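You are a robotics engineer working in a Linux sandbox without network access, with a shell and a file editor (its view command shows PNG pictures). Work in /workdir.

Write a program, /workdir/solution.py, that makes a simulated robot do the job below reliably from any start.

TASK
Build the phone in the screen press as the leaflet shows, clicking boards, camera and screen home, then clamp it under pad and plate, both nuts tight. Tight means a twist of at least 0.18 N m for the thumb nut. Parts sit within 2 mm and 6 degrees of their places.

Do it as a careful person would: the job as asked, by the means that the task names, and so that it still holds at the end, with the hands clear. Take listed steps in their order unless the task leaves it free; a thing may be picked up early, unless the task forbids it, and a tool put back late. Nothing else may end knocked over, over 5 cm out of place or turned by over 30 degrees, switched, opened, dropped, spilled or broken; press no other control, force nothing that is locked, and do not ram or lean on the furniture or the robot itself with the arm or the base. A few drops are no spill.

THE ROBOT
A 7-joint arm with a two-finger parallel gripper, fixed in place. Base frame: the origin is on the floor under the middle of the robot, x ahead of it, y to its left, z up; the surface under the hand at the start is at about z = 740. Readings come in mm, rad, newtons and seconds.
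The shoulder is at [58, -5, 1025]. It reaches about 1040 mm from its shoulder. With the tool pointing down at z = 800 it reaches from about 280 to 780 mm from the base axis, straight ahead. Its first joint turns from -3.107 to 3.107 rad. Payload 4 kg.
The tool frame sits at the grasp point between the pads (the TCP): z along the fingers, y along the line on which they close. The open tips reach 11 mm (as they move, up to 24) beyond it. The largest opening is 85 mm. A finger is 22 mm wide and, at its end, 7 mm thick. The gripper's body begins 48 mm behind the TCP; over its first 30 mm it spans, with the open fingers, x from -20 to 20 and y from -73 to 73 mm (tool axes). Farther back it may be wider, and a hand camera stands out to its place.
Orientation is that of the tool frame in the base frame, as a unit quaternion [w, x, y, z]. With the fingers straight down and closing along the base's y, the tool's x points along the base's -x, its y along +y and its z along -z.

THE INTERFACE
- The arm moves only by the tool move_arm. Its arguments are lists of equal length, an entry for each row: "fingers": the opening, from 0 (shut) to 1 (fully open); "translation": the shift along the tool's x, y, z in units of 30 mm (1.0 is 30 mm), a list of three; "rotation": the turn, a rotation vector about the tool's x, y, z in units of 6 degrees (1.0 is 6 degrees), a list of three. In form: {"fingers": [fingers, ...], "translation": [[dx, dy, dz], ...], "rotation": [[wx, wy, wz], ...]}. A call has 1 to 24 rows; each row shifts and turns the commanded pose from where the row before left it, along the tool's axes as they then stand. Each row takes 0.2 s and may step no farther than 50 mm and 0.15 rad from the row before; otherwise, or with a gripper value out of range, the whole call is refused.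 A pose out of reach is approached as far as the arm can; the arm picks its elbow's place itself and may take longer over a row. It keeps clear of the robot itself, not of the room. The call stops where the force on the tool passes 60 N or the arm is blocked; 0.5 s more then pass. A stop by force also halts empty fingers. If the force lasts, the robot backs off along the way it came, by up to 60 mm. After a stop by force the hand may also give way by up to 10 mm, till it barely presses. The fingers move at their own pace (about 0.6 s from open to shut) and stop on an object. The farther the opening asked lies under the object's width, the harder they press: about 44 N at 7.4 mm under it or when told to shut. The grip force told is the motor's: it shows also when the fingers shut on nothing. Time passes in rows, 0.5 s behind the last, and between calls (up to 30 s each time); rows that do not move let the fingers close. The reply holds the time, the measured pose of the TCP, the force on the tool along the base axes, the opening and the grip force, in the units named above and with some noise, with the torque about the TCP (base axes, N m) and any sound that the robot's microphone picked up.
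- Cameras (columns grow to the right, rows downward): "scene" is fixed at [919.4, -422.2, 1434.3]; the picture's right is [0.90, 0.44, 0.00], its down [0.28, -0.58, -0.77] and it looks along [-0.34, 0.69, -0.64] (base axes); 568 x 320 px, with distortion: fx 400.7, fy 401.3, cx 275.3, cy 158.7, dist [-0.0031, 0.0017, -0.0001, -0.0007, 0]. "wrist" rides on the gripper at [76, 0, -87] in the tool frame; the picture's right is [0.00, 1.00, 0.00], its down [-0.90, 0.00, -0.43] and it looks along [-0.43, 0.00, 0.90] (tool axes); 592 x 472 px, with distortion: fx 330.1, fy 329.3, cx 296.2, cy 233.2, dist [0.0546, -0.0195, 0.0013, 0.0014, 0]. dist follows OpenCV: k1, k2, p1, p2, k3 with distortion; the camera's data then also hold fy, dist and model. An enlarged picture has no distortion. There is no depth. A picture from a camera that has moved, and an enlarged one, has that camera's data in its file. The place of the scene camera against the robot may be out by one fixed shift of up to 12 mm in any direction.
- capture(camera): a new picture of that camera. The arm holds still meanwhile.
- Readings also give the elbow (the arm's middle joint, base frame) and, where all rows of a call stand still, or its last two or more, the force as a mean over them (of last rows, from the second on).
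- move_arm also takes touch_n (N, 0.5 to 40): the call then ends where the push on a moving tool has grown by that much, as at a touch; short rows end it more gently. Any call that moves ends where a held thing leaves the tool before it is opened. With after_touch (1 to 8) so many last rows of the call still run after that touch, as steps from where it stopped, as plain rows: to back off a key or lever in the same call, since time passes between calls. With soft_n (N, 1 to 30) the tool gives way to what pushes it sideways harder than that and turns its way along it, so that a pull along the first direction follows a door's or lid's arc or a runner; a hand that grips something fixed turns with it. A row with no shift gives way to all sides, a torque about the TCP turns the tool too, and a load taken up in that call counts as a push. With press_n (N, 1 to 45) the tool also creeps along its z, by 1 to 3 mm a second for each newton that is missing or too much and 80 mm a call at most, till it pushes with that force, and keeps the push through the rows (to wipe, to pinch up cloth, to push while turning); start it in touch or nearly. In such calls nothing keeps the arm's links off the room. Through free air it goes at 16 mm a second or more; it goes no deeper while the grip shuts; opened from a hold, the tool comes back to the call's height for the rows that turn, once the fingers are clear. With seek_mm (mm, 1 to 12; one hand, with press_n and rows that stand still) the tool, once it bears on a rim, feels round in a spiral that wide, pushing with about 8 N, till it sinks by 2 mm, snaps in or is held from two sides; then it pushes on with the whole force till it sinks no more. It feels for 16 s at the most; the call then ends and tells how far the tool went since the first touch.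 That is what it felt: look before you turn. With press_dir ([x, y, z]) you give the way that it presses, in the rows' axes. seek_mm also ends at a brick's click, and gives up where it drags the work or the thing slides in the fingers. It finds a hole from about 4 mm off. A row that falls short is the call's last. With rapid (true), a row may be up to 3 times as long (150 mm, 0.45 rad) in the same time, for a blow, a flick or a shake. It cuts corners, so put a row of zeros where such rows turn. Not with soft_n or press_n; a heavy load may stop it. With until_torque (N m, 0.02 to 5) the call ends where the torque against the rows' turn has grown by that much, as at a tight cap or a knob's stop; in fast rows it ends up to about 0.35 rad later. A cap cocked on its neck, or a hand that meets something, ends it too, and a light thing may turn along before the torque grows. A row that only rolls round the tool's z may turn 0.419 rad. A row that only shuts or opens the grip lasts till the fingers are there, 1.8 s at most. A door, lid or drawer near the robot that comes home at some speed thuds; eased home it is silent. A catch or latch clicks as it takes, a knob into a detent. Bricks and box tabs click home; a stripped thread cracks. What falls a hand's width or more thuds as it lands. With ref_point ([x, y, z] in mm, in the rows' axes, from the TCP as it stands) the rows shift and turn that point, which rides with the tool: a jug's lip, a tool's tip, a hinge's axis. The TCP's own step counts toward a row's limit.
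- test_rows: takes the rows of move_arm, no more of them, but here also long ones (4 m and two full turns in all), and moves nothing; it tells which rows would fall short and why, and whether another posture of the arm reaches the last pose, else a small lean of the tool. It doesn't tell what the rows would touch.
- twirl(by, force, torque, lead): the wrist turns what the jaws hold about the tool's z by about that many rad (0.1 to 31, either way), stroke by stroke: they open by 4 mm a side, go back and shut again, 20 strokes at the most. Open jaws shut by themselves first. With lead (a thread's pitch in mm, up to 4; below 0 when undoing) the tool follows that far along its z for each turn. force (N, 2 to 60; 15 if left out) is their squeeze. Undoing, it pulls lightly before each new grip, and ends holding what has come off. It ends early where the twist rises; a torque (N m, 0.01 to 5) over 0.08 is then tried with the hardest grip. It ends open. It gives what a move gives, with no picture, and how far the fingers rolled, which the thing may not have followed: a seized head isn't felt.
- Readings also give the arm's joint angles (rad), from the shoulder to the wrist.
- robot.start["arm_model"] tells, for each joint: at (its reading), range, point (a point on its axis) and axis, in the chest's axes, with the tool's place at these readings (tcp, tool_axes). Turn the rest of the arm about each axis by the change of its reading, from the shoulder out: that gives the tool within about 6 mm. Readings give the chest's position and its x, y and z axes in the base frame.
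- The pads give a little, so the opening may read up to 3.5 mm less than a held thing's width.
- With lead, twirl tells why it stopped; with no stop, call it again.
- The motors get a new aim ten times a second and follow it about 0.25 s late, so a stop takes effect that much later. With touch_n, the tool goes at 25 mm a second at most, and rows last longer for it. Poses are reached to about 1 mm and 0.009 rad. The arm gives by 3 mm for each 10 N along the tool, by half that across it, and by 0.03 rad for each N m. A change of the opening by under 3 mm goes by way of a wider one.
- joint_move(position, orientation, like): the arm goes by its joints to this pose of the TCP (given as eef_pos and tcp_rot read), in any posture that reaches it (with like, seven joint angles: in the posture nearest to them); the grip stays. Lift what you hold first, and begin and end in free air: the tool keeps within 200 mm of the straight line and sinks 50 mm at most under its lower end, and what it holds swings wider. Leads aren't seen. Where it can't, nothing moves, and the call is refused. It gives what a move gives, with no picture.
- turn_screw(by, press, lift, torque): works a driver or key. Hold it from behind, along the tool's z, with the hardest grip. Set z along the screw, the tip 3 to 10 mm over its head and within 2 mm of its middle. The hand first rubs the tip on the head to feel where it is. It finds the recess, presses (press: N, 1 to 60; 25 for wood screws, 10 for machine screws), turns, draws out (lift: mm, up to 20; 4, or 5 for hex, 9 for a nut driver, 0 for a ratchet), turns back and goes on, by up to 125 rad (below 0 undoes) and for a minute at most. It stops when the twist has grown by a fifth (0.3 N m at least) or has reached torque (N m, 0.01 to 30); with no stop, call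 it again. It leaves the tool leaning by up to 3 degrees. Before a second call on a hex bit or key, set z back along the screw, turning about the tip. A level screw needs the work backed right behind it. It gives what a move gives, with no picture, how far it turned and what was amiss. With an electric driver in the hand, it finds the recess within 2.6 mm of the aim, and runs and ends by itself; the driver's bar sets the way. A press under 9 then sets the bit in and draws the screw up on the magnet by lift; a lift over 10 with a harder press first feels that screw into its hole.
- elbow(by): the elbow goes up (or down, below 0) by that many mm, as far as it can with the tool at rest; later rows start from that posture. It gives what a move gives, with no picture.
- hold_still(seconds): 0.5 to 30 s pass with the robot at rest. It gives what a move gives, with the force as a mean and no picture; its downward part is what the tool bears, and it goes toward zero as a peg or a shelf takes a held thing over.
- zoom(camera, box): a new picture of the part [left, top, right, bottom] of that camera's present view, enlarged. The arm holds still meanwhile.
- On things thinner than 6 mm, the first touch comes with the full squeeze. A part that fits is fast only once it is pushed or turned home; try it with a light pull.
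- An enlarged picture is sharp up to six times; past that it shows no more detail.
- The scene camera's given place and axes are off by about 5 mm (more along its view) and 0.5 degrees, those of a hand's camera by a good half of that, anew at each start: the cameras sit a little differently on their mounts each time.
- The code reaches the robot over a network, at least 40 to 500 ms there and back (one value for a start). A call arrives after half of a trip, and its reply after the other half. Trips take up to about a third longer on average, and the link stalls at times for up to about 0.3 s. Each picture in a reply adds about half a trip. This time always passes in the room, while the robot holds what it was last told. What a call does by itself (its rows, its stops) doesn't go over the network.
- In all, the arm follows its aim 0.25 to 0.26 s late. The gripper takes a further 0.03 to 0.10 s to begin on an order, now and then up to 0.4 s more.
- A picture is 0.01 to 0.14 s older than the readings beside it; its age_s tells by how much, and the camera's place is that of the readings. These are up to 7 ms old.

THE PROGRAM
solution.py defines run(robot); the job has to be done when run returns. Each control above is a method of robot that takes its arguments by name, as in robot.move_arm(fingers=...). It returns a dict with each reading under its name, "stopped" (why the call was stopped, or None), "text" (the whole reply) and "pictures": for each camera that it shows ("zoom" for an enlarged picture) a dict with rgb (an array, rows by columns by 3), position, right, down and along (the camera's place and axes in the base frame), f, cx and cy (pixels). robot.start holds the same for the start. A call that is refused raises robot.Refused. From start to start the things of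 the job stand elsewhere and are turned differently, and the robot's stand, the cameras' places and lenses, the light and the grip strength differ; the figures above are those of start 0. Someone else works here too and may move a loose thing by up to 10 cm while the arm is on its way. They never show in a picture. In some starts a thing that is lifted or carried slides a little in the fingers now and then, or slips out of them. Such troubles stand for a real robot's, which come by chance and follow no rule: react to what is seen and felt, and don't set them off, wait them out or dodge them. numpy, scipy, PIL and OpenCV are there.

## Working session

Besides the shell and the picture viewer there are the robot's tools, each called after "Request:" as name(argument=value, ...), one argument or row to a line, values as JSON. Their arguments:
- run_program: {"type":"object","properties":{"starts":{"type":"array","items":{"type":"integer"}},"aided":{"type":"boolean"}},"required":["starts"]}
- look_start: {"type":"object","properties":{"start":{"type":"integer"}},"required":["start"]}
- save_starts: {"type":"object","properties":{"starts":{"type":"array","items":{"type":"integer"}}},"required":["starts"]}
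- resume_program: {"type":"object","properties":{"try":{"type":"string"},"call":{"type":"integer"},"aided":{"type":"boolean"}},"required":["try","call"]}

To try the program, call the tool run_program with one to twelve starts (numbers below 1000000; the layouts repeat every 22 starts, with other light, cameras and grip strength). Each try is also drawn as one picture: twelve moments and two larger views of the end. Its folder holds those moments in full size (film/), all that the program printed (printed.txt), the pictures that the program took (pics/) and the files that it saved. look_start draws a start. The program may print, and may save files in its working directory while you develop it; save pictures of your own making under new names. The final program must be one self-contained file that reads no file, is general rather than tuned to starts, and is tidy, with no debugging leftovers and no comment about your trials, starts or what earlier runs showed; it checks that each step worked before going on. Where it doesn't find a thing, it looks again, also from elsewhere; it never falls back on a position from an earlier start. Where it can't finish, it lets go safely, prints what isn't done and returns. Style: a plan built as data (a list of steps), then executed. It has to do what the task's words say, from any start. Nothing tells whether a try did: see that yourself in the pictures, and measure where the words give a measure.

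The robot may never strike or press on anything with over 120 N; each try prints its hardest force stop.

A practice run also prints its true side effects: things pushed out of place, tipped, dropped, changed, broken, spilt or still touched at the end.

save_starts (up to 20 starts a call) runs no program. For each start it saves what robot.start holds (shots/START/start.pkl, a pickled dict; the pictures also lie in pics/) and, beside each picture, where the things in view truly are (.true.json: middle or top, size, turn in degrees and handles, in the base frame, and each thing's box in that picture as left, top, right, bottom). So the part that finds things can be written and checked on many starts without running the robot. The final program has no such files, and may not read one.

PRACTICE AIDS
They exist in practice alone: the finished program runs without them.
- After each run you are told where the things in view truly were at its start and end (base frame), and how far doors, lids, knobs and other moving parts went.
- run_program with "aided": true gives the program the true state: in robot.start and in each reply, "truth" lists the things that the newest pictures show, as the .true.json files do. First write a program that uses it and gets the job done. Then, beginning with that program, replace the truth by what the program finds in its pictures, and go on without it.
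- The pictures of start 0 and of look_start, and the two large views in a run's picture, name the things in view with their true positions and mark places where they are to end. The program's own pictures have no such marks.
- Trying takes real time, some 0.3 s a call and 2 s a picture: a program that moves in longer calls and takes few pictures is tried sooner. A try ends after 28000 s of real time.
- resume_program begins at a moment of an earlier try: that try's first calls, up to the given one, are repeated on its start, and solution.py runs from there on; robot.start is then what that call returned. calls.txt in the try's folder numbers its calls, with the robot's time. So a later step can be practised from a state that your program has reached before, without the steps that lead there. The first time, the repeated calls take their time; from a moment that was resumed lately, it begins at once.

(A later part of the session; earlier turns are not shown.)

```bash
cd /workdir && cat src/60_finder.py src/40_vision.py
```

```text
# ------------------------------------------------------------------- finding

# Where the camera stands and what it looks at, in the job board's frame. The last two show the leaflet.
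SURVEY = [((-430, 0, 450), (-230, 0, 0)), ((-170, 0, 450), (30, 0, 0)), ((90, -20, 450), (290, 0, 0)),
          ((-80, 0, 450), (-280, 0, 0)), ((330, -40, 450), (130, 0, 0)),
          ((280, -110, 450), (-20, 240, 100)), ((170, -110, 450), (-20, 240, 100))]
SEARCH_AREA = (470, 270)
SURE = 0.3


def facing_away(pose):
    """The level pose of the press or board that has its y away from the robot."""
    return level_pose(place_of(pose), yaw_of(pose) + 180 * (pose[:3, 1] @ flat(place_of(pose)) < 0))


def fit_level(model, pose, views, window):
    return fit(model, pose, views, window, 0.01, 0.01)


class Finder:
    """Finds things and keeps the bench up to date."""

    def __init__(self, robot, arm, bench, eyes):
        self.robot, self.arm, self.bench, self.eyes = robot, arm, bench, eyes

    def press_sightings(self):
        """Where the press seems to be: in the scene picture, then in pictures from above."""
        frames = [turn(Z, heading) @ shift(z=NOMINAL_TABLE) for heading in (20, 60, -20, -60, 100, -100)]
        from_above = (self.eyes.overview(*carry(frame, [(560, 130, 460), (560, -80, 0)])) for frame in frames)
        for view in itertools.chain([View(self.robot.capture(camera="scene")["pictures"]["scene"])], from_above):
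            score, pose = scan(MODELS["press"], [view], shift(400, 0, NOMINAL_TABLE + BOARD_THICKNESS), 650, 1)[0]
            if score > 0.55:
                yield facing_away(pose)

    def survey(self):
        """Find press, job board and leaflet; gives pictures of the whole bench."""
        bench, eyes = self.bench, self.eyes
        self.arm.set_gap(FULL_GAP)
        for guess in self.press_sightings():
            views = [eyes.overview(*carry(guess @ inverse(PRESS_ON_BOARD), station)) for station in SURVEY]
            eyes.gains = white_balance(views)
            for view in views:
                view.correct(eyes.mount, eyes.gains)
            pose, quality = best_of(locate(MODELS["press"], [views[1], views[k]], guess, 45) for k in (4, 6))
            note('press', desc(pose), 'q', quality, 'gains', eyes.gains)
            if quality > SURE:
                break
        else:
            raise Trouble("the press is nowhere to be seen")
        bench.press.pose = facing_away(pose)
        bench.board = bench.press.pose @ inverse(PRESS_ON_BOARD)
        points = textured_points(*views[-2:])
        points = points[(points[:, 2] > pose[2, 3] + 25) & (np.linalg.norm(points - place_of(pose), axis=1) < 600)]
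        anywhere_behind = bench.board @ shift(0, 160, 0) @ turn(X, 60) @ shift(y=LEAFLET[1] / 2), (330, LEAFLET[1] / 2)
        bench.leaflet = leaning_sheet(points, bench.board[2, 3]) or anywhere_behind
        note('leaflet', desc(inverse(bench.board) @ bench.leaflet[0]), bench.leaflet[1])
        return views[:-2]

    def feel_press(self):
        """The height of the press's top, by touch."""
        arm, press = self.arm, self.bench.press
        arm.set_gap(0)
        heights = []
        for x in (-25, 25):
            start = 18 if not heights else heights[0] - press.pose[2, 3] - PRESS_TOP + 6
            tool = press.pose @ shift(x, 0, PRESS_TOP + start + tip_depth(0)) @ pointing_down(-90)
            arm.travel(tool, self.bench.relief(), headroom=-10 if heights else 14)
            rest_force = arm.rest_force()
            if not arm.touch_down(36):
                raise Trouble("the press is not where it was seen")
            arm.bear(3, rest_force)
            heights.append(arm.tip()[2])
            arm.back_off(6)
        arm.rise(50)
        note('touch', np.array(heights))
        return np.mean(heights) if np.ptp(heights) < 1.5 else min(heights)

    def get_bearings(self):
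        """Survey the bench, calibrate the hand camera on the press and look at every thing."""
        bench, eyes, press = self.bench, self.eyes, self.bench.press
        survey = self.survey()
        views = [view for aside in (-90, 0, 90) for view in eyes.look(carry(press.pose, Z * PRESS_TOP), 100, aside)]
        press.pose[2, 3] = self.feel_press() - PRESS_TOP
        press.pose, eyes.mount = calibrate(press.model, press.pose, views)
        quality = fit_level(press.model, press.pose, views, 1)[1]
        note('press', desc(press.pose), 'q', quality, 'mount', place_of(eyes.mount), np.degrees(rotation_vector(eyes.mount)))
        if quality < 1.6 * SURE:
            eyes.mount = np.eye(4)
            raise Trouble("the hand camera could not be calibrated")
        for view in survey:
            view.correct(eyes.mount, eyes.gains)
        board = press.pose @ inverse(PRESS_ON_BOARD)
        starts = [(board, 4)] + [(pose, 14) for _, pose in scan(MODELS["board"], survey, board, 120, 2)]
        board, quality = best_of(fit_level(MODELS["board"], pose, survey, window) for pose, window in starts)
        bench.board = facing_away(board)
        note('board', desc(inverse(press.pose) @ bench.board), 'q', quality)
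        missing = [thing for thing in bench.things.values()
                   if thing is not press and not self.try_guesses(thing, self.first_guesses(thing, survey))]
        for thing in missing:
            self.search(thing)

    def first_guesses(self, thing, survey):
        """What looks like the thing in the survey; for one too small for that, its block on the job board."""
        board, guesses = self.bench.board, []
        if thing.model.radius > 16:
            guesses += [pose for _, pose in scan(thing.model, survey, board @ shift(z=8), SEARCH_AREA, 6, 2.0)]
        if thing.name in BLOCKS:
            (x, y), _, height = BLOCKS[thing.name]
            guesses.insert(min(len(guesses), 2), board @ shift(x, y, BOARD_THICKNESS + height))
        return guesses

    def try_guesses(self, thing, guesses, reach=18):
        """Look closely at one guess after the other until the thing is seen."""
        for guess in guesses:
            under_leaflet = Relief(0, [self.bench.leaflet]).heights(place_of(guess)[None])[0] > guess[2, 3] + 15
            if not under_leaflet and not self.taken(thing, guess) and self.inspect(thing, guess, reach):
                return True
        return False

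    def taken(self, thing, pose):
        """Whether another thing is known to be just there."""
        return any(np.linalg.norm(other.middle - thing.model.middle(pose)) < 14
                   for other in self.bench.known(thing) if other.model is thing.model)

    def inspect(self, thing, guess, reach, aside=0.0):
        """Look closely; if the thing is there, note how it lies."""
        model = thing.model
        try:
            views = self.eyes.look(model.middle(guess), model.radius + reach + 2, aside)
        except Trouble:
            return False
        results = [(*locate(model, views, guess, reach), views)]
        cover = [other for other in self.bench.higher(thing, results[0][0] if results[0][1] > SURE else guess)
                 if np.linalg.norm(other.middle - place_of(guess)) < model.radius + other.model.radius]
        if cover:
            views = [view.without(cover) for view in views]
            results.append((*locate(model, views, guess, reach), views))
        pose, quality, views = best_of(results)
        note('  look', thing.name, 'q', quality, against_truth(thing, pose))
        if quality < SURE or self.taken(thing, pose):
            return False
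        thing.pose, thing.grounded = pose, False
        self.ground(thing, views, quality)
        return True

    def ground(self, thing, views, quality):
        """Set the pose level on what is under the thing, if the pictures agree."""
        level = level_pose(place_of(thing.pose), yaw_of(thing.pose))
        under = self.bench.relief(thing, *self.bench.higher(thing, thing.pose))
        heights = under.heights(carry(level, thing.model.hull(5) * 0.7))
        heights = np.unique(heights[abs(heights - level[2, 3]) < 6].round(2))
        if tilt_of(thing.pose) < 12 and 0 < len(heights) < 5:
            pose, level_quality = best_of(fit_level(thing.model, shift(z=z - level[2, 3]) @ level, views, 1.5)
                                          for z in heights)
            note('       level q', level_quality, 'dz', pose[2, 3] - level[2, 3], 'tilt', tilt_of(thing.pose), against_truth(thing, pose))
            close = tilt_of(thing.pose) < 4 and abs(pose[2, 3] - level[2, 3]) < 1.6
            if level_quality > (0.5 if close else 0.85) * quality:
                thing.pose, thing.grounded = pose, True

    def comb(self, thing, point):
        """Search the surroundings of a point."""
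        model = thing.model
        try:
            views = self.eyes.look(point, 120 + model.radius)
        except Trouble:
            return False
        relief = self.bench.relief(thing)
        results = []
        for height in (8, BOARD_THICKNESS + PRESS_TOP + 4):
            frame = level_pose((*point[:2], self.bench.board[2, 3] + height), yaw_of(self.bench.board))
            for score, guess in scan(model, views, frame, 125, 8, 1.5):
                if abs(relief.heights(place_of(guess)[None], 8)[0] - guess[2, 3]) < 22:
                    pose, quality = (guess, 1.0) if isinstance(model, Nut) else locate(model, views, guess, 10)
                    results.append((quality * score, pose))
        note('  comb', thing.name, [(round(q, 2), place_of(p).round()) for q, p in sorted(results, key=lambda r: -r[0])[:4]])
        return self.try_guesses(thing, [pose for _, pose in sorted(results, key=lambda result: -result[0])[:4]])

    def search(self, thing):
        """Look where the thing was last seen, then round there, then all over the bench; tells whether it was found."""
        board = self.bench.board
        places = [carry(board, (x, y, BOARD_THICKNESS)) for x in (-360, -180, 0, 180, 360) for y in (-110, 90)]
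        if thing.pose is not None:
            last = thing.pose
            if self.inspect(thing, last, 10 if thing.grounded else 25) or self.inspect(thing, last, 25, 70):
                return True
            places = [place_of(last)] + sorted(places, key=lambda place: np.linalg.norm(place - place_of(last)))
        return any(self.comb(thing, place) for place in places)

    def find(self, thing):
        if not self.search(thing):
            raise Trouble(f"the {thing.name} is nowhere to be seen")

    def review(self):
        """Measure the press and the housing anew; gives pictures of them."""
        bench, press = self.bench, self.bench.press
        before, inside = press.pose, [thing for thing in bench.known(press) if thing.fitted]
        for aside in (0, 60, 0):
            views = self.eyes.look(carry(press.pose, Z * PRESS_TOP), 80, aside)
            pose, quality = fit_level(press.model, press.pose, [view.without(inside) for view in views], 4)
            note('  review press q', quality, difference(press.pose, pose) * (1, 1, 1, 57, 57, 57))
            if quality > 0.8 * SURE:
                break
            if aside:
                self.find(press)
                press.pose = facing_away(shift(z=before[2, 3] - press.pose[2, 3]) @ press.pose)
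        else:
            raise Trouble("the press cannot be made out")
        press.pose = pose
        for thing in inside:
            thing.pose = pose @ inverse(before) @ thing.pose
        return views


# -------------------------------------------------------------------- vision

# Hue with its tolerance (degrees), then the ranges of saturation and value.
COLOURS = {
    "blue": (203, 14, (0.4, 9), (0.15, 9)),
    "navy": (226, 14, (0.25, 9), (0.15, 9)),
    "lilac": (225, 25, (0.13, 0.6), (0.3, 9)),
    "green": (140, 32, (0.3, 9), (0.1, 9)),
    "mint": (135, 45, (0.09, 0.5), (0.3, 9)),
    "lime": (78, 14, (0.45, 9), (0.25, 9)),
    "yellow": (51, 11, (0.45, 9), (0.3, 9)),
    "straw": (45, 18, (0.15, 9), (0.3, 9)),
    "gold": (43, 13, (0.27, 9), (0.15, 9)),
    "brass": (95, 68, (0.2, 9), (0.07, 9)),
    "orange": (29, 11, (0.4, 9), (0.3, 9)),
    "peach": (32, 18, (0.22, 0.75), (0.3, 9)),
    "red": (0, 18, (0.35, 9), (0.2, 9)),
    "pink": (0, 25, (0.15, 0.6), (0.3, 9)),
    "black": (0, 180, (-9, 9), (-9, 0.3)),
    "pale": (0, 180, (-9, 0.27), (0.33, 9)),
}


def ramp(values, low, high, softness):
    return np.clip(0.5 + np.minimum(values - low, high - values) / softness, 0, 1)


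def likeness(hsv, colour):
    hue, spread, saturations, values = COLOURS[colour]
    return (ramp(abs(wrap(hsv[..., 0] - hue)), -99, spread + (spread == 180) * 99, 10)
            * ramp(hsv[..., 1], *saturations, 0.12) * ramp(hsv[..., 2], *values, 0.16))


class View:
    """A picture with its camera, and with the parts of it that are hidden."""

    def __init__(self, picture, mount=np.eye(4), gains=np.ones(3)):
        self.raw = picture["rgb"]
        self.focal = np.array([picture["f"], picture.get("fy", picture["f"])])
        self.centre = np.array([picture["cx"], picture["cy"]])
        self.distortion = np.array(picture.get("dist", np.zeros(5)), float)
        self.told = shift(*picture["position"])
        axes = np.array([picture["right"], picture["down"], picture["along"]]).T
        self.told[:3, :3] = Rotation.from_matrix(axes).as_matrix()
        self.open = np.ones(self.raw.shape[:2], np.float32)
        self.open[[0, -1]] = self.open[:, [0, -1]] = 0
        self.correct(mount, gains)

    def correct(self, mount, gains):
        """Allow for the way the camera sits on its mount and for its colour cast."""
        self.pose = self.told @ mount
        self.rgb = (self.raw * gains / 255).astype(np.float32)
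        self.hsv = cv2.cvtColor(self.rgb, cv2.COLOR_RGB2HSV)
        self.maps = {}

    @property
    def eye(self):
        return self.pose[:3, 3]

    def project(self, points):
        local = (points - self.eye) @ self.pose[:3, :3]
        x, y = (local[..., k] / np.maximum(local[..., 2], 1.0) for k in (0, 1))
        k1, k2, p1, p2, _ = self.distortion
        r2 = np.minimum(x * x + y * y, 2.0)
        radial = 1 + r2 * (k1 + r2 * k2)
        bent = np.stack([x * radial + 2 * p1 * x * y + p2 * (r2 + 2 * x * x),
                         y * radial + 2 * p2 * x * y + p1 * (r2 + 2 * y * y)], axis=-1)
        return bent * self.focal + self.centre

    def rays(self, pixels):
        bent = ((np.asarray(pixels, float) - self.centre) / self.focal).reshape(-1, 1, 2)
        straight = cv2.undistortPoints(bent, np.eye(3), self.distortion).reshape(-1, 2)
        return unit(np.c_[straight, np.ones(len(straight))] @ self.pose[:3, :3].T)

    def pixel_size(self, point):
        return float((point - self.eye) @ self.pose[:3, 2] / self.focal[0])

    def read(self, image, points):
        pixels = self.project(points).astype(np.float32)
        values = cv2.remap(image, pixels.reshape(len(pixels), -1, 2), None, cv2.INTER_LINEAR)
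        return values.reshape(pixels.shape[:-1] + image.shape[2:])
< truncated lines 295-336 >
...ean()
            agreements.append(share if wanted else 1 - share)
    return float(blend(agreements)) if agreements else 0.5


def scan(model, views, frame, reach, count, finest=1.0):
    """Level poses within `reach` of the frame whose colours suit the model, best first, with scores."""
    cell = max(finest, model.radius / 24)
    border = math.ceil(1.15 * (model.radius + 6) / cell) + 1
    nx, ny = np.ceil(np.broadcast_to(reach, 2) / cell).astype(int)
    xs, ys = np.meshgrid(*(np.arange(-n - border, n + border + 1) * cell for n in (nx, ny)))
    ground = carry(frame, np.dstack([xs, ys, np.full(xs.shape, model.size[2])]))
    period = 180 if model.symmetric else 360
    yaws = np.arange(0, 1 if isinstance(model, Nut) else period, np.clip(round(90 * cell / model.radius), 5, 15))
    yaws = wrap(yaws, period)
    scores, weights = np.zeros((len(yaws), 2 * ny + 1, 2 * nx + 1), np.float32), 0.02
    for view in views:
        shown = view.read(view.open, ground)
        layers = [view.read(view.colour(name), ground) for name, _, _ in model.colours]
        layers = [cv2.blur(layer if wanted else 1 - layer, (2, 2), anchor=(0, 0)) * shown + 0.2 * (1 - shown)
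                  for layer, (_, wanted, _) in zip(layers, model.colours)]
        weight = (cv2.blur(shown, (border, border)) * unit(view.eye - ground)[..., 2])[border:-border, border:-border] ** 4
        weights = weights + weight
        for score, yaw in zip(scores, yaws):
            agreements = []
            for layer, (_, _, points) in zip(layers, model.colours):
                cells = np.floor(carry(turn(Z, yaw), points)[:, :2] / cell).astype(int) + border
                agreements.append(sum(layer[j:j + 2 * ny + 1, i:i + 2 * nx + 1] for i, j in cells) / len(cells))
            parallax = np.ones((2 * int(5 / cell) + 1,) * 2) if len(views) > 1 else np.ones((1, 1))
            score += weight * cv2.blur(cv2.dilate(blend(agreements), parallax), parallax.shape)
    scores /= weights
    found = []
    apart = math.ceil(max(model.size[:2].min() / 2, 12 * (len(views) > 1)) / cell)
    for _ in range(count):
        k, j, i = np.unravel_index(scores.argmax(), scores.shape)
        found.append((float(scores[k, j, i]), frame @ level_pose(((i - nx) * cell, (j - ny) * cell, 0), yaws[k])))
        alike = abs(wrap(yaws - yaws[k], period)) < (50 if len(views) == 1 else 360)
        scores[alike, max(j - apart, 0):j + apart + 1, max(i - apart, 0):i + apart + 1] = 0
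    return found


def lengthwise(edges):
    return abs(edges["tangent"][:, 0]) > abs(edges["tangent"][:, 1])


def trace_edges(model, pose, view, window):
    """Find the model's edges in the picture, within `window` mm of where they are expected."""
    edges = model.edges_seen_from(carry(inverse(pose), view.eye), window)
    if not len(edges["point"]):
        return None
    points = carry(pose, edges["point"])
    tangents, normals = (edges[key] @ pose[:3, :3].T for key in ("tangent", "normal"))
    step = max(window / 9, 0.5 * view.pixel_size(place_of(pose)))
    across = np.arange(-math.ceil(window / step) - 2, math.ceil(window / step) + 3) * step
    along = edges["length"][:, None] * np.array([-0.3, 0, 0.3])
    grid = (points[:, None, None] + along[:, :, None, None] * tangents[:, None, None]
            + across[:, None] * normals[:, None, None])
    shown = view.read(view.open, grid)[:, :, 2:-2].min(axis=(1, 2)) > 0.9
    profile = view.read(view.rgb, grid).mean(axis=1) ** 0.7
    slope = profile[:, 2:] - profile[:, :-2]
    strength = np.linalg.norm(slope, axis=2)
    strength[slope.sum(axis=2) * edges["contrast"][:, None] > 0] *= 0.15
    inner = across[1:-1]
    peaks = (strength[:, 1:-1] >= strength[:, :-2]) & (strength[:, 1:-1] >= strength[:, 2:])
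    liking = np.sqrt(strength[:, 1:-1]) * np.exp(-0.5 * (inner[1:-1] / (0.75 * max(window, step))) ** 2) * peaks
    best, row = liking.argmax(axis=1) + 1, np.arange(len(points))
    low, peak, high = (strength[row, best + k] for k in (-1, 0, 1))
    offset = inner[best] + step * np.clip(0.5 * (low - high) / np.minimum(low - 2 * peak + high, -1e-6), -0.5, 0.5)
    planes = unit(np.cross(points + offset[:, None] * normals - view.eye, tangents))
    traced = dict(point=points, plane=planes, miss=((points - view.eye) * planes).sum(axis=1),
                  weight=np.clip((peak * (liking.max(axis=1) > 0) - 0.012) / 0.05, 0, 1), lengthwise=lengthwise(edges))
    return {key: value[shown] for key, value in traced.items()} if shown.any() else None


def trace_all(model, pose, views, window):
    traces = [traced for view in views if (traced := trace_edges(model, pose, view, window))]
    return {key: np.concatenate([one[key] for one in traces]) for key in traces[0]} if traces else None


def quality_of(model, pose, views, tolerance):
    """From 0 to 1: how well the pictures bear out the model's colours and its edges, lengthwise and across."""
    traced = trace_all(model, pose, views, 3 * tolerance)
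    if not traced:
        return 0.0
    hits = traced["weight"] * np.exp(-(traced["miss"] / tolerance) ** 2)
    shares = [hits[traced["lengthwise"] == way].sum() / max((traced["lengthwise"] == way).sum(),
                                                            0.2 * (lengthwise(model.edges) == way).sum() * len(views))
              for way in (True, False)]
    sharpness = 2 * shares[0] * shares[1] / max(sum(shares), 1e-6)
    return float(sharpness * math.sqrt(max(colour_match(model, pose, view) for view in views)))


def motion_rows(traced, pivot):
    return np.c_[traced["plane"], np.cross(traced["point"] - pivot, traced["plane"])]


def robust_step(rows, misses, weights, scale, stiffness, pull):
    """A least-squares step that gives little weight to outliers."""
    step = np.zeros(rows.shape[1])
    for _ in range(4):
        trust = weights / (1 + ((misses + rows @ step) / scale) ** 2) ** 2 / scale ** 2
        normal = (rows * trust[:, None]).T @ rows + np.diag(stiffness)
        step = -np.linalg.solve(normal, rows.T @ (trust * misses) + stiffness * pull)
    return step


def fit(model, start, views, window=3.0, z_slack=5.0, tilt_slack=8.0):
    """Move the model until its edges lie on those in the pictures; gives pose and quality."""
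    stiffness = 4 / np.array([5, 5, z_slack, math.radians(tilt_slack), math.radians(tilt_slack), 0.2]) ** 2
    finest = max(0.55, 1.6 * min(view.pixel_size(place_of(start)) for view in views))
    pose = start
    for size in np.r_[window, np.geomspace(max(window, finest), finest, 6), finest]:
        traced = trace_all(model, pose, views, size)
        if not traced:
            return start, 0.0
        pose = nudged(pose, robust_step(motion_rows(traced, place_of(pose)), traced["miss"], traced["weight"],
                                        size * 0.55, stiffness, difference(start, pose)))
    return pose, quality_of(model, pose, views, 0.6 * finest)


def best_of(results):
    return max(results, key=lambda result: result[1])


def calibrate(model, pose, views):
    """Find how the camera really sits on its mount, from views of a level thing of known height."""
    marks = model.edges["point"][::6]
    sightings = [view.project(carry(locate(model, [view], pose, 22)[0], marks)) for view in views]

    def misses(guess):
        for view in views:
            view.pose = view.told @ shift(*guess[3:6]) @ spin(guess[6:] / 200)
        points = carry(pose @ level_pose((*guess[:2], 0), guess[2]), marks)
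        return np.ravel([view.project(points) - seen for view, seen in zip(views, sightings)])

    best = least_squares(misses, np.zeros(9), loss="soft_l1").x
    pose, mount = pose @ level_pose((*best[:2], 0), best[2]), shift(*best[3:6]) @ spin(best[6:] / 200)
    stiffness = 1 / np.array([99, 99, 1e-3, 1e-5, 1e-5, 9, 9, 9, 9, 0.1, 0.1, 0.1]) ** 2
    for size in (3, 2, 1.5, 1.2, 1, 1, 1):
        rows, traces = [], []
        for view in views:
            view.pose = view.told @ mount
            if traced := trace_edges(model, pose, view, size):
                of_camera = motion_rows(traced, view.eye).reshape(-1, 3) @ view.pose[:3, :3]
                rows.append(np.c_[motion_rows(traced, place_of(pose)), -of_camera.reshape(-1, 6)])
                traces.append(traced)
        step = robust_step(np.vstack(rows), *(np.concatenate([t[key] for t in traces]) for key in ("miss", "weight")),
                           size * 0.5, stiffness, np.zeros(12))
        pose, mount = nudged(pose, step[:6]), mount @ shift(*step[6:9]) @ spin(step[9:])
    return pose, mount


def locate(model, views, guess, reach):
    """The best pose of a thing within `reach` of the guess, with its quality."""
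    if isinstance(model, Nut):
        return locate_nut(model, views, guess, reach)
    starts = [guess]
    sightings = [scan(model, [view], level_pose(place_of(guess), yaw_of(guess)), reach, 2) for view in views]
    for choice in itertools.product(*sightings):
        yaws = [yaw_of(pose) for _, pose in choice]
        if all(abs(wrap(yaw - yaws[0], 180 if model.symmetric else 360)) < 25 for yaw in yaws):
            tops = [carry(pose, Z * model.size[2]) for _, pose in choice]
            top = crossing([view.eye for view in views], [unit(top - view.eye) for top, view in zip(tops, views)])
            if len(views) > 1 and abs(top[2] - tops[0][2]) < 45:
                starts.append(level_pose(top - Z * model.size[2], yaws[0]))
    starts += [found[0][1] for found in sightings]
    window = float(np.clip(model.radius / 7, 2.0, 5.0))
    pose, quality = best_of(fit(model, start, views, window, 20, 20) for start in starts)
    sight = np.mean([view.eye for view in views], axis=0) - place_of(pose)
    rises = (0, 4, -4, 8, -8) if quality < 0.65 else ()
    starts = [pose] + [level_pose(place_of(pose) + sight * rise / sight[2], yaw_of(pose)) for rise in rises]
    return best_of([(pose, quality)] + [fit(model, start, views, window * 0.6, 20, 20) for start in starts])


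def shadow(nut, pose, view, scale):
    """The outline that a nut would have in the picture, made smaller by `scale`."""
    mask = np.zeros(view.open[::scale, ::scale].shape, np.uint8)
    for drum in nut.drums():
        pixels = np.clip(view.project(carry(pose, drum)) / scale, -999, 999)
        cv2.fillConvexPoly(mask, cv2.convexHull((pixels * 8).astype(np.int32)), 1, shift=3)
    return mask.astype(np.float32)


def locate_nut(nut, views, guess, reach):
    """Try the nut's outline every way up on the brass in the pictures, then fit its edges."""
    scale, blobs = 4, []
    for view in views:
        brass = cv2.blur(view.colour("brass") * view.open, (scale, scale))[::scale, ::scale] > 0.5
        count, labels, stats, middles = cv2.connectedComponentsWithStats(
            cv2.morphologyEx(brass.astype(np.uint8), cv2.MORPH_OPEN, np.ones((3, 3))))
        pixel = scale * view.pixel_size(nut.middle(guess))
        away = np.linalg.norm(middles - view.project(nut.middle(guess)) / scale, axis=1) * pixel
        fitting = [k for k in range(1, count) if stats[k, 4] * pixel ** 2 > 150 and away[k] < reach + 12]
        if not fitting:
            return guess, 0.0
        blobs.append((labels == min(fitting, key=away.__getitem__)).astype(np.float32))

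    def middle_of(masks):
        moments = [cv2.moments(mask) for mask in masks]
        pixels = [scale * np.array([m["m10"], m["m01"]]) / max(m["m00"], 1) for m in moments]
        return crossing([view.eye for view in views], [view.rays(pixel)[0] for view, pixel in zip(views, pixels)])

    def overlap(pose):
        shares = []
        for view, blob in zip(views, blobs):
            mask = shadow(nut, pose, view, scale) * view.open[::scale, ::scale]
            shares.append((mask * blob).sum() / np.maximum(mask, blob).sum())
        return max(float(np.mean(shares)), 0.01)

    def placed(tilt, heading):
        pose = shift(*middle) @ turn(Z, heading) @ turn(Y, tilt) @ shift(z=-10)
        return shift(*(middle - middle_of([shadow(nut, pose, view, scale) for view in views]))) @ pose

    middle = middle_of(blobs)
    leaning = [placed(tilt, heading) for tilt in (25, 50, 70, 90, 125) for heading in range(0, 360, 15)]
    starts = [placed(0, 0), placed(180, 0)] + sorted(leaning, key=overlap)[-5:]
    results = [fit(nut, fit(nut, start, views, 2.5, 5, 25)[0], views, 1.2, 5, 25) for start in starts]
    pose, quality = best_of((pose, quality * overlap(pose)) for pose, quality in results)
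    return level_pose(place_of(pose), heading_of(pose[:3, 2])) @ turn(Y, tilt_of(pose)), quality / overlap(pose) ** 0.5


def white_balance(views):
    """Gains that make the bench's greys grey."""
    pixels = np.vstack([view.raw[::4, ::4].reshape(-1, 3) for view in views]).astype(float)
    low, high = pixels.min(axis=1), pixels.max(axis=1)
    greys = pixels[(low > 60) & (high < 245) & (low > 0.62 * high)]
    return 1 / np.median(greys / greys.mean(axis=1, keepdims=True), axis=0) if len(greys) > 200 else np.ones(3)


def textured_points(first, second):
    """Points of print that both pictures show."""
    sift, features = cv2.SIFT_create(contrastThreshold=0.025), []
    for view in (first, second):
        grey = (np.clip(view.rgb.mean(axis=2), 0, 1) * 255).astype(np.uint8)
        keys, descriptors = sift.detectAndCompute(grey, (view.open > 0.9).astype(np.uint8))
        if len(keys) < 2:
            return np.zeros((0, 3))
        features.append((view.rays([key.pt for key in keys]), descriptors))
    points = []
    for best, next_best in cv2.BFMatcher().knnMatch(features[0][1], features[1][1], k=2):
        rays = features[0][0][best.queryIdx], features[1][0][best.trainIdx]
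        point = crossing([first.eye, second.eye], rays)
        if best.distance < 0.8 * next_best.distance and np.linalg.norm(np.cross(point - first.eye, rays[0])) < 2:
            points.append(point)
    return np.reshape(points, (-1, 3))


def leaning_sheet(points, table):
    """The leaflet as a box of the relief, wide enough for wherever its edges may be, or None."""
    dice, members = np.random.default_rng(0), np.zeros(0)
    for _ in range(300 if len(points) > 15 else 0):
        a, b, c = dice.choice(points, 3, replace=False)
        normal = unit(np.cross(b - a, c - a))
        near = points[abs((points - a) @ normal) < 5]
        if 0.15 < abs(normal[2]) < 0.8 and len(near) > len(members):
            members = near
    if len(members) < 15:
        return None
    normal = np.linalg.svd(members - members.mean(axis=0))[2][2]
    normal *= np.sign(normal[2])
    frame = level_pose(members.mean(axis=0), heading_of(normal) + 90) @ spin(X * math.acos(normal[2]))
    left, right = np.percentile(carry(inverse(frame), members)[:, 0], (1, 99))
    width, length = LEAFLET
    foot = (table - frame[2, 3]) / frame[2, 1]
    half_width = max(width - (right - left) / 2, width / 2)
    return frame @ shift((left + right) / 2, foot + length / 2, 4), (half_width, length / 2 + 8)
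```

```bash
cd /workdir && cat src/20_arm.py src/50_bench.py; cat sum.sh show.sh build.sh
```

```text
# ----------------------------------------------------------------------- arm

FULL_GAP = 85.0
PAD_HALF_WIDTH = 11.0
PAD_THICKNESS = 7.0
ARM_STIFFNESS = 1.6
SPLAY = 0.25
THREAD_PITCH = 1.0


def tip_depth(gap):
    """How far the fingertips reach beyond the TCP; they swing on an arc."""
    return math.sqrt(55.0 ** 2 - (gap / 2 - 6.5) ** 2) - 30.85


def finger_boxes(gap):
    """Pads, their backs and their links, as x, y and z ranges in the tool frame."""
    tip, inner = tip_depth(gap), gap / 2
    one_side = [
        (PAD_HALF_WIDTH, (inner, inner + PAD_THICKNESS), (tip - 38, tip)),
        (8, (inner + PAD_THICKNESS, inner + 14), (tip - 38, tip - 9)),
        (18, (inner, inner + 20), (tip - 60, tip - 38)),
        (12, (inner + 20, min(inner + 55, 75)), (-75, tip - 46)),
    ]
    return [((-half, half), sorted((side * near, side * far)), heights)
            for half, (near, far), heights in one_side for side in (1, -1)]


PALM = ((-20, 20), (-73, 73), (-78, -48))
BODY_BOXES = [
    PALM,
    ((-40, 40), (-40, 40), (-340, -70)),
    ((55, 100), (-18, 18), (-120, -76)),
    ((35, 78), (-50, 50), (-165, -125)),
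    ((-60, -35), (-20, 20), (-110, -55)),
]


def box_skin(box, step):
    grid = corners(*(spaced(low, high, step) for low, high in box))
    on_face = [np.isclose(grid[:, k], end) for k in range(3) for end in box[k]]
    return grid[np.any(on_face, axis=0)]


BODY_POINTS = np.vstack([box_skin(box, 24) for box in BODY_BOXES])


def hand_points(gap):
    """Points all over the hand, each with the sideways margin that it needs."""
    boxes = finger_boxes(gap)
    tips = [corners(spaced(*xs, 4), spaced(*ys, 4), (zs[1], zs[1] - 6)) for xs, ys, zs in boxes[:2]]
    groups = [(np.vstack(tips), 0.0),
              (np.vstack([box_skin(box, 8) for box in boxes[:4]]), 0.0),
              (np.vstack([box_skin(box, 13) for box in boxes[4:]]), 5.0),
              (BODY_POINTS, 11.0)]
    return (np.vstack([points for points, _ in groups]),
            np.concatenate([np.full(len(points), margin) for points, margin in groups]))


class Arm:
    """Moves the tool and keeps track of its commanded and measured pose."""

    def __init__(self, robot):
        self.robot = robot
        model = robot.start["arm_model"]
        joints = np.array(model["point"]) + robot.start["chest position"]
        tcp = np.array(model["tcp"]) + robot.start["chest position"]
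        self.shoulder = np.r_[joints[0, :2], joints[1, 2]]
        self.links = np.linalg.norm(np.diff([joints[1], joints[3], joints[5], tcp], axis=0), axis=1)
        self.opening = FULL_GAP
        self.dice = np.random.default_rng(0)
        self.snaps = self.pops = 0
        self.read(robot.start)
        self.aim = self.pose

    def read(self, reply):
        w, x, y, z = reply["tcp_rot"]
        self.pose = shift(*reply["eef_pos"])
        self.pose[:3, :3] = Rotation.from_quat([x, y, z, w]).as_matrix()
        self.gap = reply["finger_gap"]
        self.grip = reply["finger_force"]
        self.joints = np.array(reply["joint angles"])
        self.force = np.array(reply.get("mean force", reply["contact_force"]))
        self.listen(reply)
        return reply

    def listen(self, reply):
        """Count the clips that are heard to take and to let go."""
        heard = " ".join(re.findall(r"heard: (.*)", reply["text"]))
        self.snaps += heard.count("snap")
        self.pops += heard.count("pop")

    def posture(self, pose, near=None):
        """Joint angles with the elbow up, or None if the pose is out of reach."""
        upper, fore, hand = self.links
        wrist = place_of(pose) - hand * pose[:3, 2] - self.shoulder
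        span = np.linalg.norm(wrist)
        if not 290 < span < upper + fore - 4:
            return None
        heading = math.atan2(wrist[1], wrist[0])
        lean = math.acos(wrist[2] / span) - math.acos((upper ** 2 + span ** 2 - fore ** 2) / (2 * upper * span))
        bend = math.pi - math.acos((upper ** 2 + fore ** 2 - span ** 2) / (2 * upper * fore))
        rest = (spin(Z * heading) @ spin(Y * (lean + bend))).T @ pose @ turn(Z, 180)
        angles = np.array([-math.atan2(rest[1, 2], rest[0, 2]), math.acos(np.clip(rest[2, 2], -1, 1)),
                           -math.atan2(rest[2, 1], -rest[2, 0])])
        choices = np.array([angles, angles * (1, -1, 1) + (math.pi, 0, math.pi)])
        middle = np.zeros(3) if near is None else near[4:]
        choices = middle + wrap(choices - middle, 2 * math.pi)
        cost = abs(choices - middle) @ ((1, 0, 0) if near is None else (1, 1, 1))
        return np.r_[-heading, lean, 0, bend, choices[cost.argmin()]]

    @staticmethod
    def within_limits(joints, spare=0.0):
        return joints is not None and bool(np.all(abs(joints[4:]) < np.array([2.9, 2.0, 2.95]) - spare))

    def reaches(self, pose, lift=45.0):
        postures = [self.posture(shift(z=height) @ pose) for height in (0, lift)]
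        return all(self.within_limits(joints, (0, 0.02, 0.15)) for joints in postures)

    def course(self, start, goal, bow):
        """Poses along a line that bows toward the robot, turning the way round that the wrist allows."""
        swing0, yaw0 = swing_and_yaw(start @ FLIP)
        swing1, yaw1 = swing_and_yaw(goal @ FLIP)
        short = wrap(yaw1 - yaw0)
        inward = -unit(flat(place_of(start) + place_of(goal)))
        options = []
        for twist in (short, short - math.copysign(360, short)):
            angle = math.hypot(math.radians(twist), np.linalg.norm(swing1 - swing0))
            distance = np.linalg.norm(place_of(goal) - place_of(start)) + 4 * bow
            count = max(1, math.ceil(max(distance / 12, angle / 0.065)))
            poses = [shift(*(place_of(start) * (1 - u) + place_of(goal) * u + 4 * u * (1 - u) * bow * inward))
                     @ spin(swing0 * (1 - u) + swing1 * u) @ pointing_down(yaw0 + twist * u)
                     for u in np.linspace(0, 1, count + 1)]
            joints, strain = self.joints, 0.0
            for pose in poses:
                found = self.posture(pose, joints)
                joints = joints if found is None else found
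                strain += max(0.0, abs(joints[6]) - 2.95)
            options.append((strain + 1e-3 * abs(twist), poses))
        return min(options, key=lambda option: option[0])[1]

    def follow(self, poses, rest=0, **options):
        """Send one row per pose, then `rest` rows that stand still."""
        poses = list(poses) + [poses[-1]] * rest
        for first in range(0, len(poses), 24):
            batch = [self.aim] + poses[first:first + 24]
            steps = [inverse(a) @ b for a, b in zip(batch, batch[1:])]
            reply = self.read(self.robot.move_arm(
                fingers=[self.opening / FULL_GAP] * len(steps),
                translation=[(place_of(step) / 30).tolist() for step in steps],
                rotation=[(np.degrees(rotation_vector(step)) / 6).tolist() for step in steps],
                **options))
            self.aim = batch[-1]
            if reply["stopped"] or "out of reach" in reply["text"] or "press_n" in options:
                self.resume_from(batch[0], batch[-1], reply)
                break
        return reply

    def resume_from(self, start, goal, reply):
        """Where the commanded pose lies after a call that was cut short."""
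        if "on the row's line" in (reply["stopped"] or "") and angle_between(start, goal) < 0.5:
            line = unit(place_of(goal) - place_of(start))
            self.aim = shift(*(line * (line @ (place_of(self.pose) - place_of(start))))) @ start
        else:
            self.aim = self.pose

    def line(self, goal, step=20.0, rest=0, **options):
        """A short straight move."""
        change = inverse(self.aim) @ goal
        count = max(1, math.ceil(max(np.linalg.norm(place_of(change)) / step, angle_between(self.aim, goal) / 6)))
        poses = [self.aim @ shift(*(place_of(change) * u)) @ spin(rotation_vector(change) * u)
                 for u in np.arange(1, count + 1) / count]
        return self.follow(poses, rest, **options)

    def rise(self, height, **options):
        return self.line(shift(z=height) @ self.aim, **options)

    def travel(self, goal, relief, load=None, headroom=10.0):
        """Go up, across and down, with hand and load clear of everything."""
        points, margins = hand_points(self.gap)
        margins = margins + 6
        if load is not None:
            points, margins = np.vstack([points, load]), np.r_[margins, np.full(len(load), 8.0)]
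        for bow in (0, 70, 160):
            course = self.course(self.aim, goal, bow)
            lacks = np.array([headroom - relief.clearance(carry(pose, points), margins) for pose in course])
            heights = np.array([pose[2, 3] for pose in course])
            cruise = (heights + lacks).max() if lacks.max() > 0 else 0.0
            across = [shift(z=max(0.0, cruise - height)) @ pose for pose, height in zip(course, heights)]
            if all(self.within_limits(self.posture(pose), (0, 0, -9)) for pose in across[1:]):
                break
        pace = 3 if angle_between(across[0], across[1]) < 2.6 else 2
        reply = self.follow(self.climb(course[0], across[0]) + across[:0:-pace][::-1]
                            + self.climb(across[-1], course[-1]), rest=2)
        if reply["stopped"] or np.linalg.norm(place_of(self.pose) - place_of(goal)) > 8:
            raise Trouble("the arm was stopped on its way: " + (reply["stopped"] or "out of reach"))
        self.aim = nudged(self.aim, 0.3 * difference(self.aim, self.pose))

    @staticmethod
    def climb(start, goal):
        rise = goal[2, 3] - start[2, 3]
        if abs(rise) < 0.1:
            return []
        count = math.ceil(abs(rise) / 20)
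        return [start] + [shift(z=rise * (k + 1) / count) @ start for k in range(count)] + [goal]

    def settle(self, goal, across=0.3, upright=0.45, tries=30):
        """Creep onto a pose. The joints move in small steps, so the aim is varied till one fits."""
        outward = unit(flat(place_of(goal) - self.shoulder))
        axes = np.array([np.cross(Z, outward), outward, Z])
        tip = Z * tip_depth(self.gap)
        offset, roll = np.zeros(3), np.zeros(3)
        for attempt in range(tries):
            self.line(nudged(goal, np.r_[offset @ axes, roll[[1, 0, 2]] * (1, 1, 0) @ axes]))
            miss = axes @ (carry(self.pose, tip) - carry(goal, tip))
            off = abs(miss) > np.array([across, across, upright]) * (1 + attempt / tries)
            if not off.any():
                break
            off[1:] = off[1:].any()
            lag = axes @ (place_of(self.pose) - place_of(self.aim))
            self.aim = shift(*(off * lag * np.where(abs(lag) > 1.2, 0.7, 1 / min(attempt + 3, 6)) @ axes)) @ self.aim
            offset[off] = self.dice.uniform(-0.2, 0.2, off.sum())
            roll[off] = self.dice.uniform(-0.004, 0.004, off.sum())

    def set_gap(self, opening):
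        self.opening = float(np.clip(opening, 0, FULL_GAP))
        return self.follow([self.aim], rest=2)

    def open_clear(self, relief):
        """Rise until the fingers can open wide, and open them."""
        hands = [hand_points(gap) for gap in np.linspace(self.gap, FULL_GAP, 6)]
        lack = 6 - min(relief.clearance(carry(self.aim, points), margins + 4) for points, margins in hands)
        if lack > 0:
            self.rise(min(lack, 60))
        self.set_gap(FULL_GAP)

    def rest_force(self):
        self.follow([self.aim], rest=2)
        return self.force

    def tip(self):
        return carry(self.pose, Z * tip_depth(self.gap))

    def touch_down(self, depth, force=3.5):
        """Go down until something is felt; tells whether it was."""
        return bool(self.rise(-depth, step=40, touch_n=force)["stopped"])

    def bear(self, force, rest_force):
        """Push down with that force, easing off sideways so that the work is not dragged."""
        inward = unit(flat(self.shoulder - place_of(self.pose)))
        for _ in range(10):
            push = self.force - rest_force
            if push[2] > 0.9 * force:
                break
            down = min(max((force - push[2]) / ARM_STIFFNESS, 0.8), 5.0)
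            aside = np.clip(flat(push) / (3 * ARM_STIFFNESS), -1, 1) + inward * down * SPLAY
            self.line(shift(*(aside - Z * down)) @ self.aim, rest=2)

    def back_off(self, height):
        """Come away upward from a push, by the way in which the arm springs back."""
        self.line(shift(z=0.5) @ shift(*(place_of(self.pose) - place_of(self.aim))) @ self.aim)
        self.rise(height)

    def twirl(self, angle):
        """Run a nut down by that angle; tells whether it ran freely all the way."""
        while angle > 0.3:
            reply = self.read(self.robot.twirl(by=min(angle, 31), force=20, lead=THREAD_PITCH, torque=0.08))
            note('   twirl', angle, brief(reply))
            self.aim, self.opening = self.pose, min(self.gap, FULL_GAP)
            if "stopped" in reply["text"] or reply["fingers rolled"] < 0.2:
                return False
            angle -= reply["fingers rolled"]
        return True

    def wring(self, limit):
        """Turn what is gripped by 60 degrees or to that twist; gives the greatest twist and how far the jaws were forced."""
        twists, gaps = [0.0], [self.gap]
        while len(twists) <= 8 and twists[-1] < limit:
            reply = self.follow([self.aim @ turn(Z, 7.5) @ shift(z=THREAD_PITCH * 7.5 / 360)], rest=2)
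            twists.append(reply["wrist_torque"][2])
            gaps.append(self.gap)
        note('   wring', np.array(twists[1:]), np.array(gaps).round(1), self.snaps, self.pops)
        return max(twists), max(gaps - np.minimum.accumulate(gaps))


# --------------------------------------------------------------------- bench

NOMINAL_TABLE = 740.0
PRESS_ON_BOARD = shift(0, 40, BOARD_THICKNESS)
EASY_REACH = 720.0


@dataclass(eq=False)
class Thing:
    """`grounded`: it lies level on something whose height is known. `fitted`: it is in its place."""
    name: str
    model: Model
    pose: np.ndarray = None
    grounded: bool = False
    fitted: bool = False
    doubted: bool = False

    @property
    def middle(self):
        return self.model.middle(self.pose)


class Bench:
    """Where everything was last seen."""

    def __init__(self, names):
        self.things = {name: Thing(name, MODELS[name.rstrip(" 12")]) for name in ("press", *names)}
        self.press = self.things["press"]
        self.press.fitted = True
        self.board = self.leaflet = None

    def known(self, *without):
        return [thing for thing in self.things.values() if thing.pose is not None and thing not in without]

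    def relief(self, *without):
        boxes = [MODELS["board"].top(self.board), self.leaflet]
        boxes += [(self.board @ shift(x, y, BOARD_THICKNESS + height), half) for (x, y), half, height in BLOCKS.values()]
        if self.press not in without:
            boxes += [top_box(self.press.pose, xs, ys, BRACKET_TOP) for xs, ys in BRACKETS]
            boxes += [(self.press.pose @ shift(side * STUD_X, 0, STUD_TOP), (4, 4)) for side in (1, -1)]
        return Relief(self.board[2, 3], boxes + [box for thing in self.known(*without) for box in thing.model.tops(thing.pose)])

    def higher(self, thing, pose):
        """The things that would hide parts of it, if it lay there."""
        return [other for other in self.known(thing) if other.middle[2] > thing.model.middle(pose)[2] + 1]

    def lying_on(self, thing):
        top = Relief(-math.inf, [thing.model.top(thing.pose)])
        return [other for other in self.known(thing)
                if -4.5 < top.clearance(carry(other.pose, other.model.hull(4)), -0.5) < 8]

    def free_spots(self, thing):
        """Level poses on the board with room for the thing, the roomy and handy ones first."""
        cell = 4.0
        xs, ys = (np.arange(-half, half + 1, cell) for half in MODELS["board"].size[:2] / 2)
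        grid = carry(self.board, corners(xs, ys, [BOARD_THICKNESS]))
        taken = abs(self.relief(thing).heights(grid, cell / 2) - grid[:, 2]) > 0.5
        spots = []
        for yaw, border, penalty in [(yaw, *room) for yaw in (0, 90) for room in ((38, 0), (24, 60), (13, 220), (4, 500))]:
            size = (thing.model.size[:2] + 2 * border)[::-1 if yaw == 0 else 1]
            blocked = cv2.dilate(taken.reshape(len(xs), -1).astype(np.uint8),
                                 np.ones(tuple(np.ceil(size[::-1] / cell).astype(int) | 1), np.uint8),
                                 borderType=cv2.BORDER_CONSTANT, borderValue=1)
            for point in grid[blocked.ravel() == 0]:
                far = max(np.linalg.norm(flat(point)) - EASY_REACH, 0)
                spots.append((penalty + np.linalg.norm(point - thing.middle) + 6 * far, yaw, point))
        chosen = []
        for _, yaw, point in sorted(spots, key=lambda spot: spot[0]):
            if len(chosen) < 24 and all(yaw != other or np.linalg.norm(point - place) > 25 for other, place in chosen):
                chosen.append((yaw, point))
        return [level_pose(point, yaw_of(self.board) + yaw) for yaw, point in chosen]


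class Eyes:
    """Aims the hand camera and takes its pictures."""

    def __init__(self, robot, arm, bench):
        self.robot, self.arm, self.bench = robot, arm, bench
        self.lens = View(robot.start["pictures"]["wrist"])
        self.camera = inverse(arm.pose) @ self.lens.told
        self.frame = np.array(self.lens.rgb.shape[1::-1])
        self.mount = np.eye(4)
        self.gains = np.ones(3)

    def pixels(self, tool, points):
        self.lens.pose = tool @ self.camera @ self.mount
        return self.lens.project(np.asarray(points, float))

    def snap(self, points=None):
        """A picture, enlarged so that it just holds the points."""
        if points is None:
            reply = self.robot.capture(camera="wrist")
        else:
            pixels = np.clip(self.pixels(self.arm.pose, points), 0, self.frame)
            half = self.frame / 2 * np.clip((np.ptp(pixels, axis=0) / self.frame).max(), 1 / 5, 0.95)
            middle = np.clip((pixels.min(axis=0) + pixels.max(axis=0)) / 2, half, self.frame - half)
            box = np.r_[middle - half, middle + half].astype(int).tolist()
            reply = self.robot.zoom(camera="wrist", box=box)
        view = View(reply["pictures"]["wrist" if points is None else "zoom"], self.mount, self.gains)
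        self.arm.pose = view.told @ inverse(self.camera)
        self.arm.listen(reply)
        for box in finger_boxes(self.arm.gap) + [PALM]:
            view.hide(self.arm.pose, box, 0.4)
        return view

    def tool_for(self, eye, yaw, lean):
        tool = pointing_down(yaw) @ turn(Y, lean)
        return shift(*(eye - carry(tool, place_of(self.camera)))) @ tool

    def overview(self, eye, point):
        """A picture from high above all things, from as near to that place as the arm gets."""
        for pull in range(0, 330, 30):
            nearer = eye - pull * unit(flat(eye))
            sight = unit(point - nearer)
            lean = math.degrees(math.acos(self.camera[2, 2]) - math.acos(-sight[2]))
            tool = self.tool_for(nearer, heading_of(sight), lean)
            if self.arm.reaches(tool, 0):
                break
        self.arm.travel(tool, Relief(NOMINAL_TABLE + LEAFLET[1] - 30, []))
        return self.snap()

    def vantages(self, point, distance, prefer):
        """Two tool poses that show the point from its left and right, turned as nearly like `prefer` as may be."""
        relief = self.bench.relief()
        hand, margins = hand_points(self.arm.gap)
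        options = [(angle_between(pointing_down(yaw) @ turn(Y, lean), prefer) + 2 * abs(lean) + 90 * (0.3 - ahead),
                    yaw, lean, ahead)
                   for yaw in yaw_of(prefer @ FLIP) + np.arange(0, 360, 15)
                   for lean in (0, 15, 30, 45, -15) for ahead in (0.3, 0.0, -0.2, 0.55)]
        for _, yaw, lean, ahead in sorted(options, key=lambda option: option[0] + 999 * (option[3] > 0.3)):
            eyes = point + carry(pointing_down(yaw), distance * np.array([(ahead, 0.36, -1), (ahead, -0.36, -1)]))
            poses = [self.tool_for(eye, yaw, lean) for eye in eyes]
            sights = np.vstack([np.linspace(point + Z * 12, eye, 30)[6:] for eye in eyes])
            if (0.18 < self.pixels(poses[0], point)[1] / self.frame[1] < 0.56
                    and all(self.arm.reaches(pose, 10) for pose in poses)
                    and all(relief.clearance(carry(pose, hand), margins + 8) > 10 for pose in poses)
                    and relief.clearance(sights) > 0):
                return sorted(poses, key=lambda pose: np.linalg.norm(place_of(pose) - place_of(self.arm.aim)))
        raise Trouble("there is no place from which to look")

    def look(self, point, radius, aside=0.0):
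        """Two enlarged pictures of a disc round the point; `aside` turns the camera from its usual heading."""
        if self.arm.opening < FULL_GAP:
            self.arm.open_clear(self.bench.relief())
        prefer = pointing_down(yaw_of(self.bench.board) - 90 + aside)
        views = []
        for pose in self.vantages(point, np.clip(2.3 * radius, 170, 360), prefer):
            self.arm.travel(pose, self.bench.relief())
            views.append(self.snap(point + circle(radius, 0, 12)))
        return views


#!/bin/bash
# sum.sh run : troubles and odd values only
for d in runs/$1_start*; do echo "## $d $(tail -2 $d/printed.txt | tr '\n' ' ' | cut -c1-150)"
python - $d/printed.txt <<'PY'
import sys,re
step='';prev=None
for l in open(sys.argv[1]):
    l=l.rstrip(); n=[float(x) for x in re.findall(r'-?\d+\.?\d*',re.sub(r'nut [12]','nut',l))]
    show=False
    if l.startswith('=='): step=l[3:].split(' t=')[0]; continue
    if re.match(r'(seat|run down|tighten|get bear|letting|looking|withdraw|Traceback|\w*Error)',l): show=True
    elif l.startswith('    !') and not re.search('snap|left the tool',l): show=True
    elif l.startswith('  look'):
        show=n[0]<0.42 or ('err' in l and max(map(abs,n[1:4]))>2.6)
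    elif l.startswith(('  comb','  drag','   ring','   rub')): show=not l.startswith(('   rub','   ring')) or l[:7]!=prev
    elif l.startswith('   gauge'): show=n[0]<0.4 or max(abs(n[1]),abs(n[2]))>1.6
    elif l.startswith('   check'): show=n[0]<0.35 or max(abs(n[1]),abs(n[2]))>0.9
    elif l.startswith('  pick'): show=n[0]<0.35
    elif l.startswith('  review'): show=n[0]<0.4 or max(abs(n[1]),abs(n[2]))>1.5
    if show: print(f" {step[-14:]:>14s}|",l.strip().replace('stopped in row','row').replace('; the commanded pose is now the measured one','').replace('the arm was stopped on its way: ','')[:125])
    prev=l[:7]
PY
done
#!/bin/bash
# show.sh run start from to
sed -n "${3:-1},${4:-9999}p" runs/$1_start$2/printed.txt | sed "s/\['fingers rolled'\]//; s/stopped in row 1: the force on the tool changed.*//; s/stopped: the twist at the wrist rose to the torque asked for/TORQUE/; s/stopped: it has come off its thread and is still held/OFF/; s/; the commanded pose is now the measured one//" | cut -c1-${W:-140}
#!/bin/bash
# dev: with notes; final: notes stripped
cd /workdir
if [ "$1" = final ]; then cat src/*.py | grep -v -E '^\s*note\(' > solution.py; else cat src/*.py dev_tail.py $1 > solution.py; fi
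python -c "import solution" && wc -l solution.py
```

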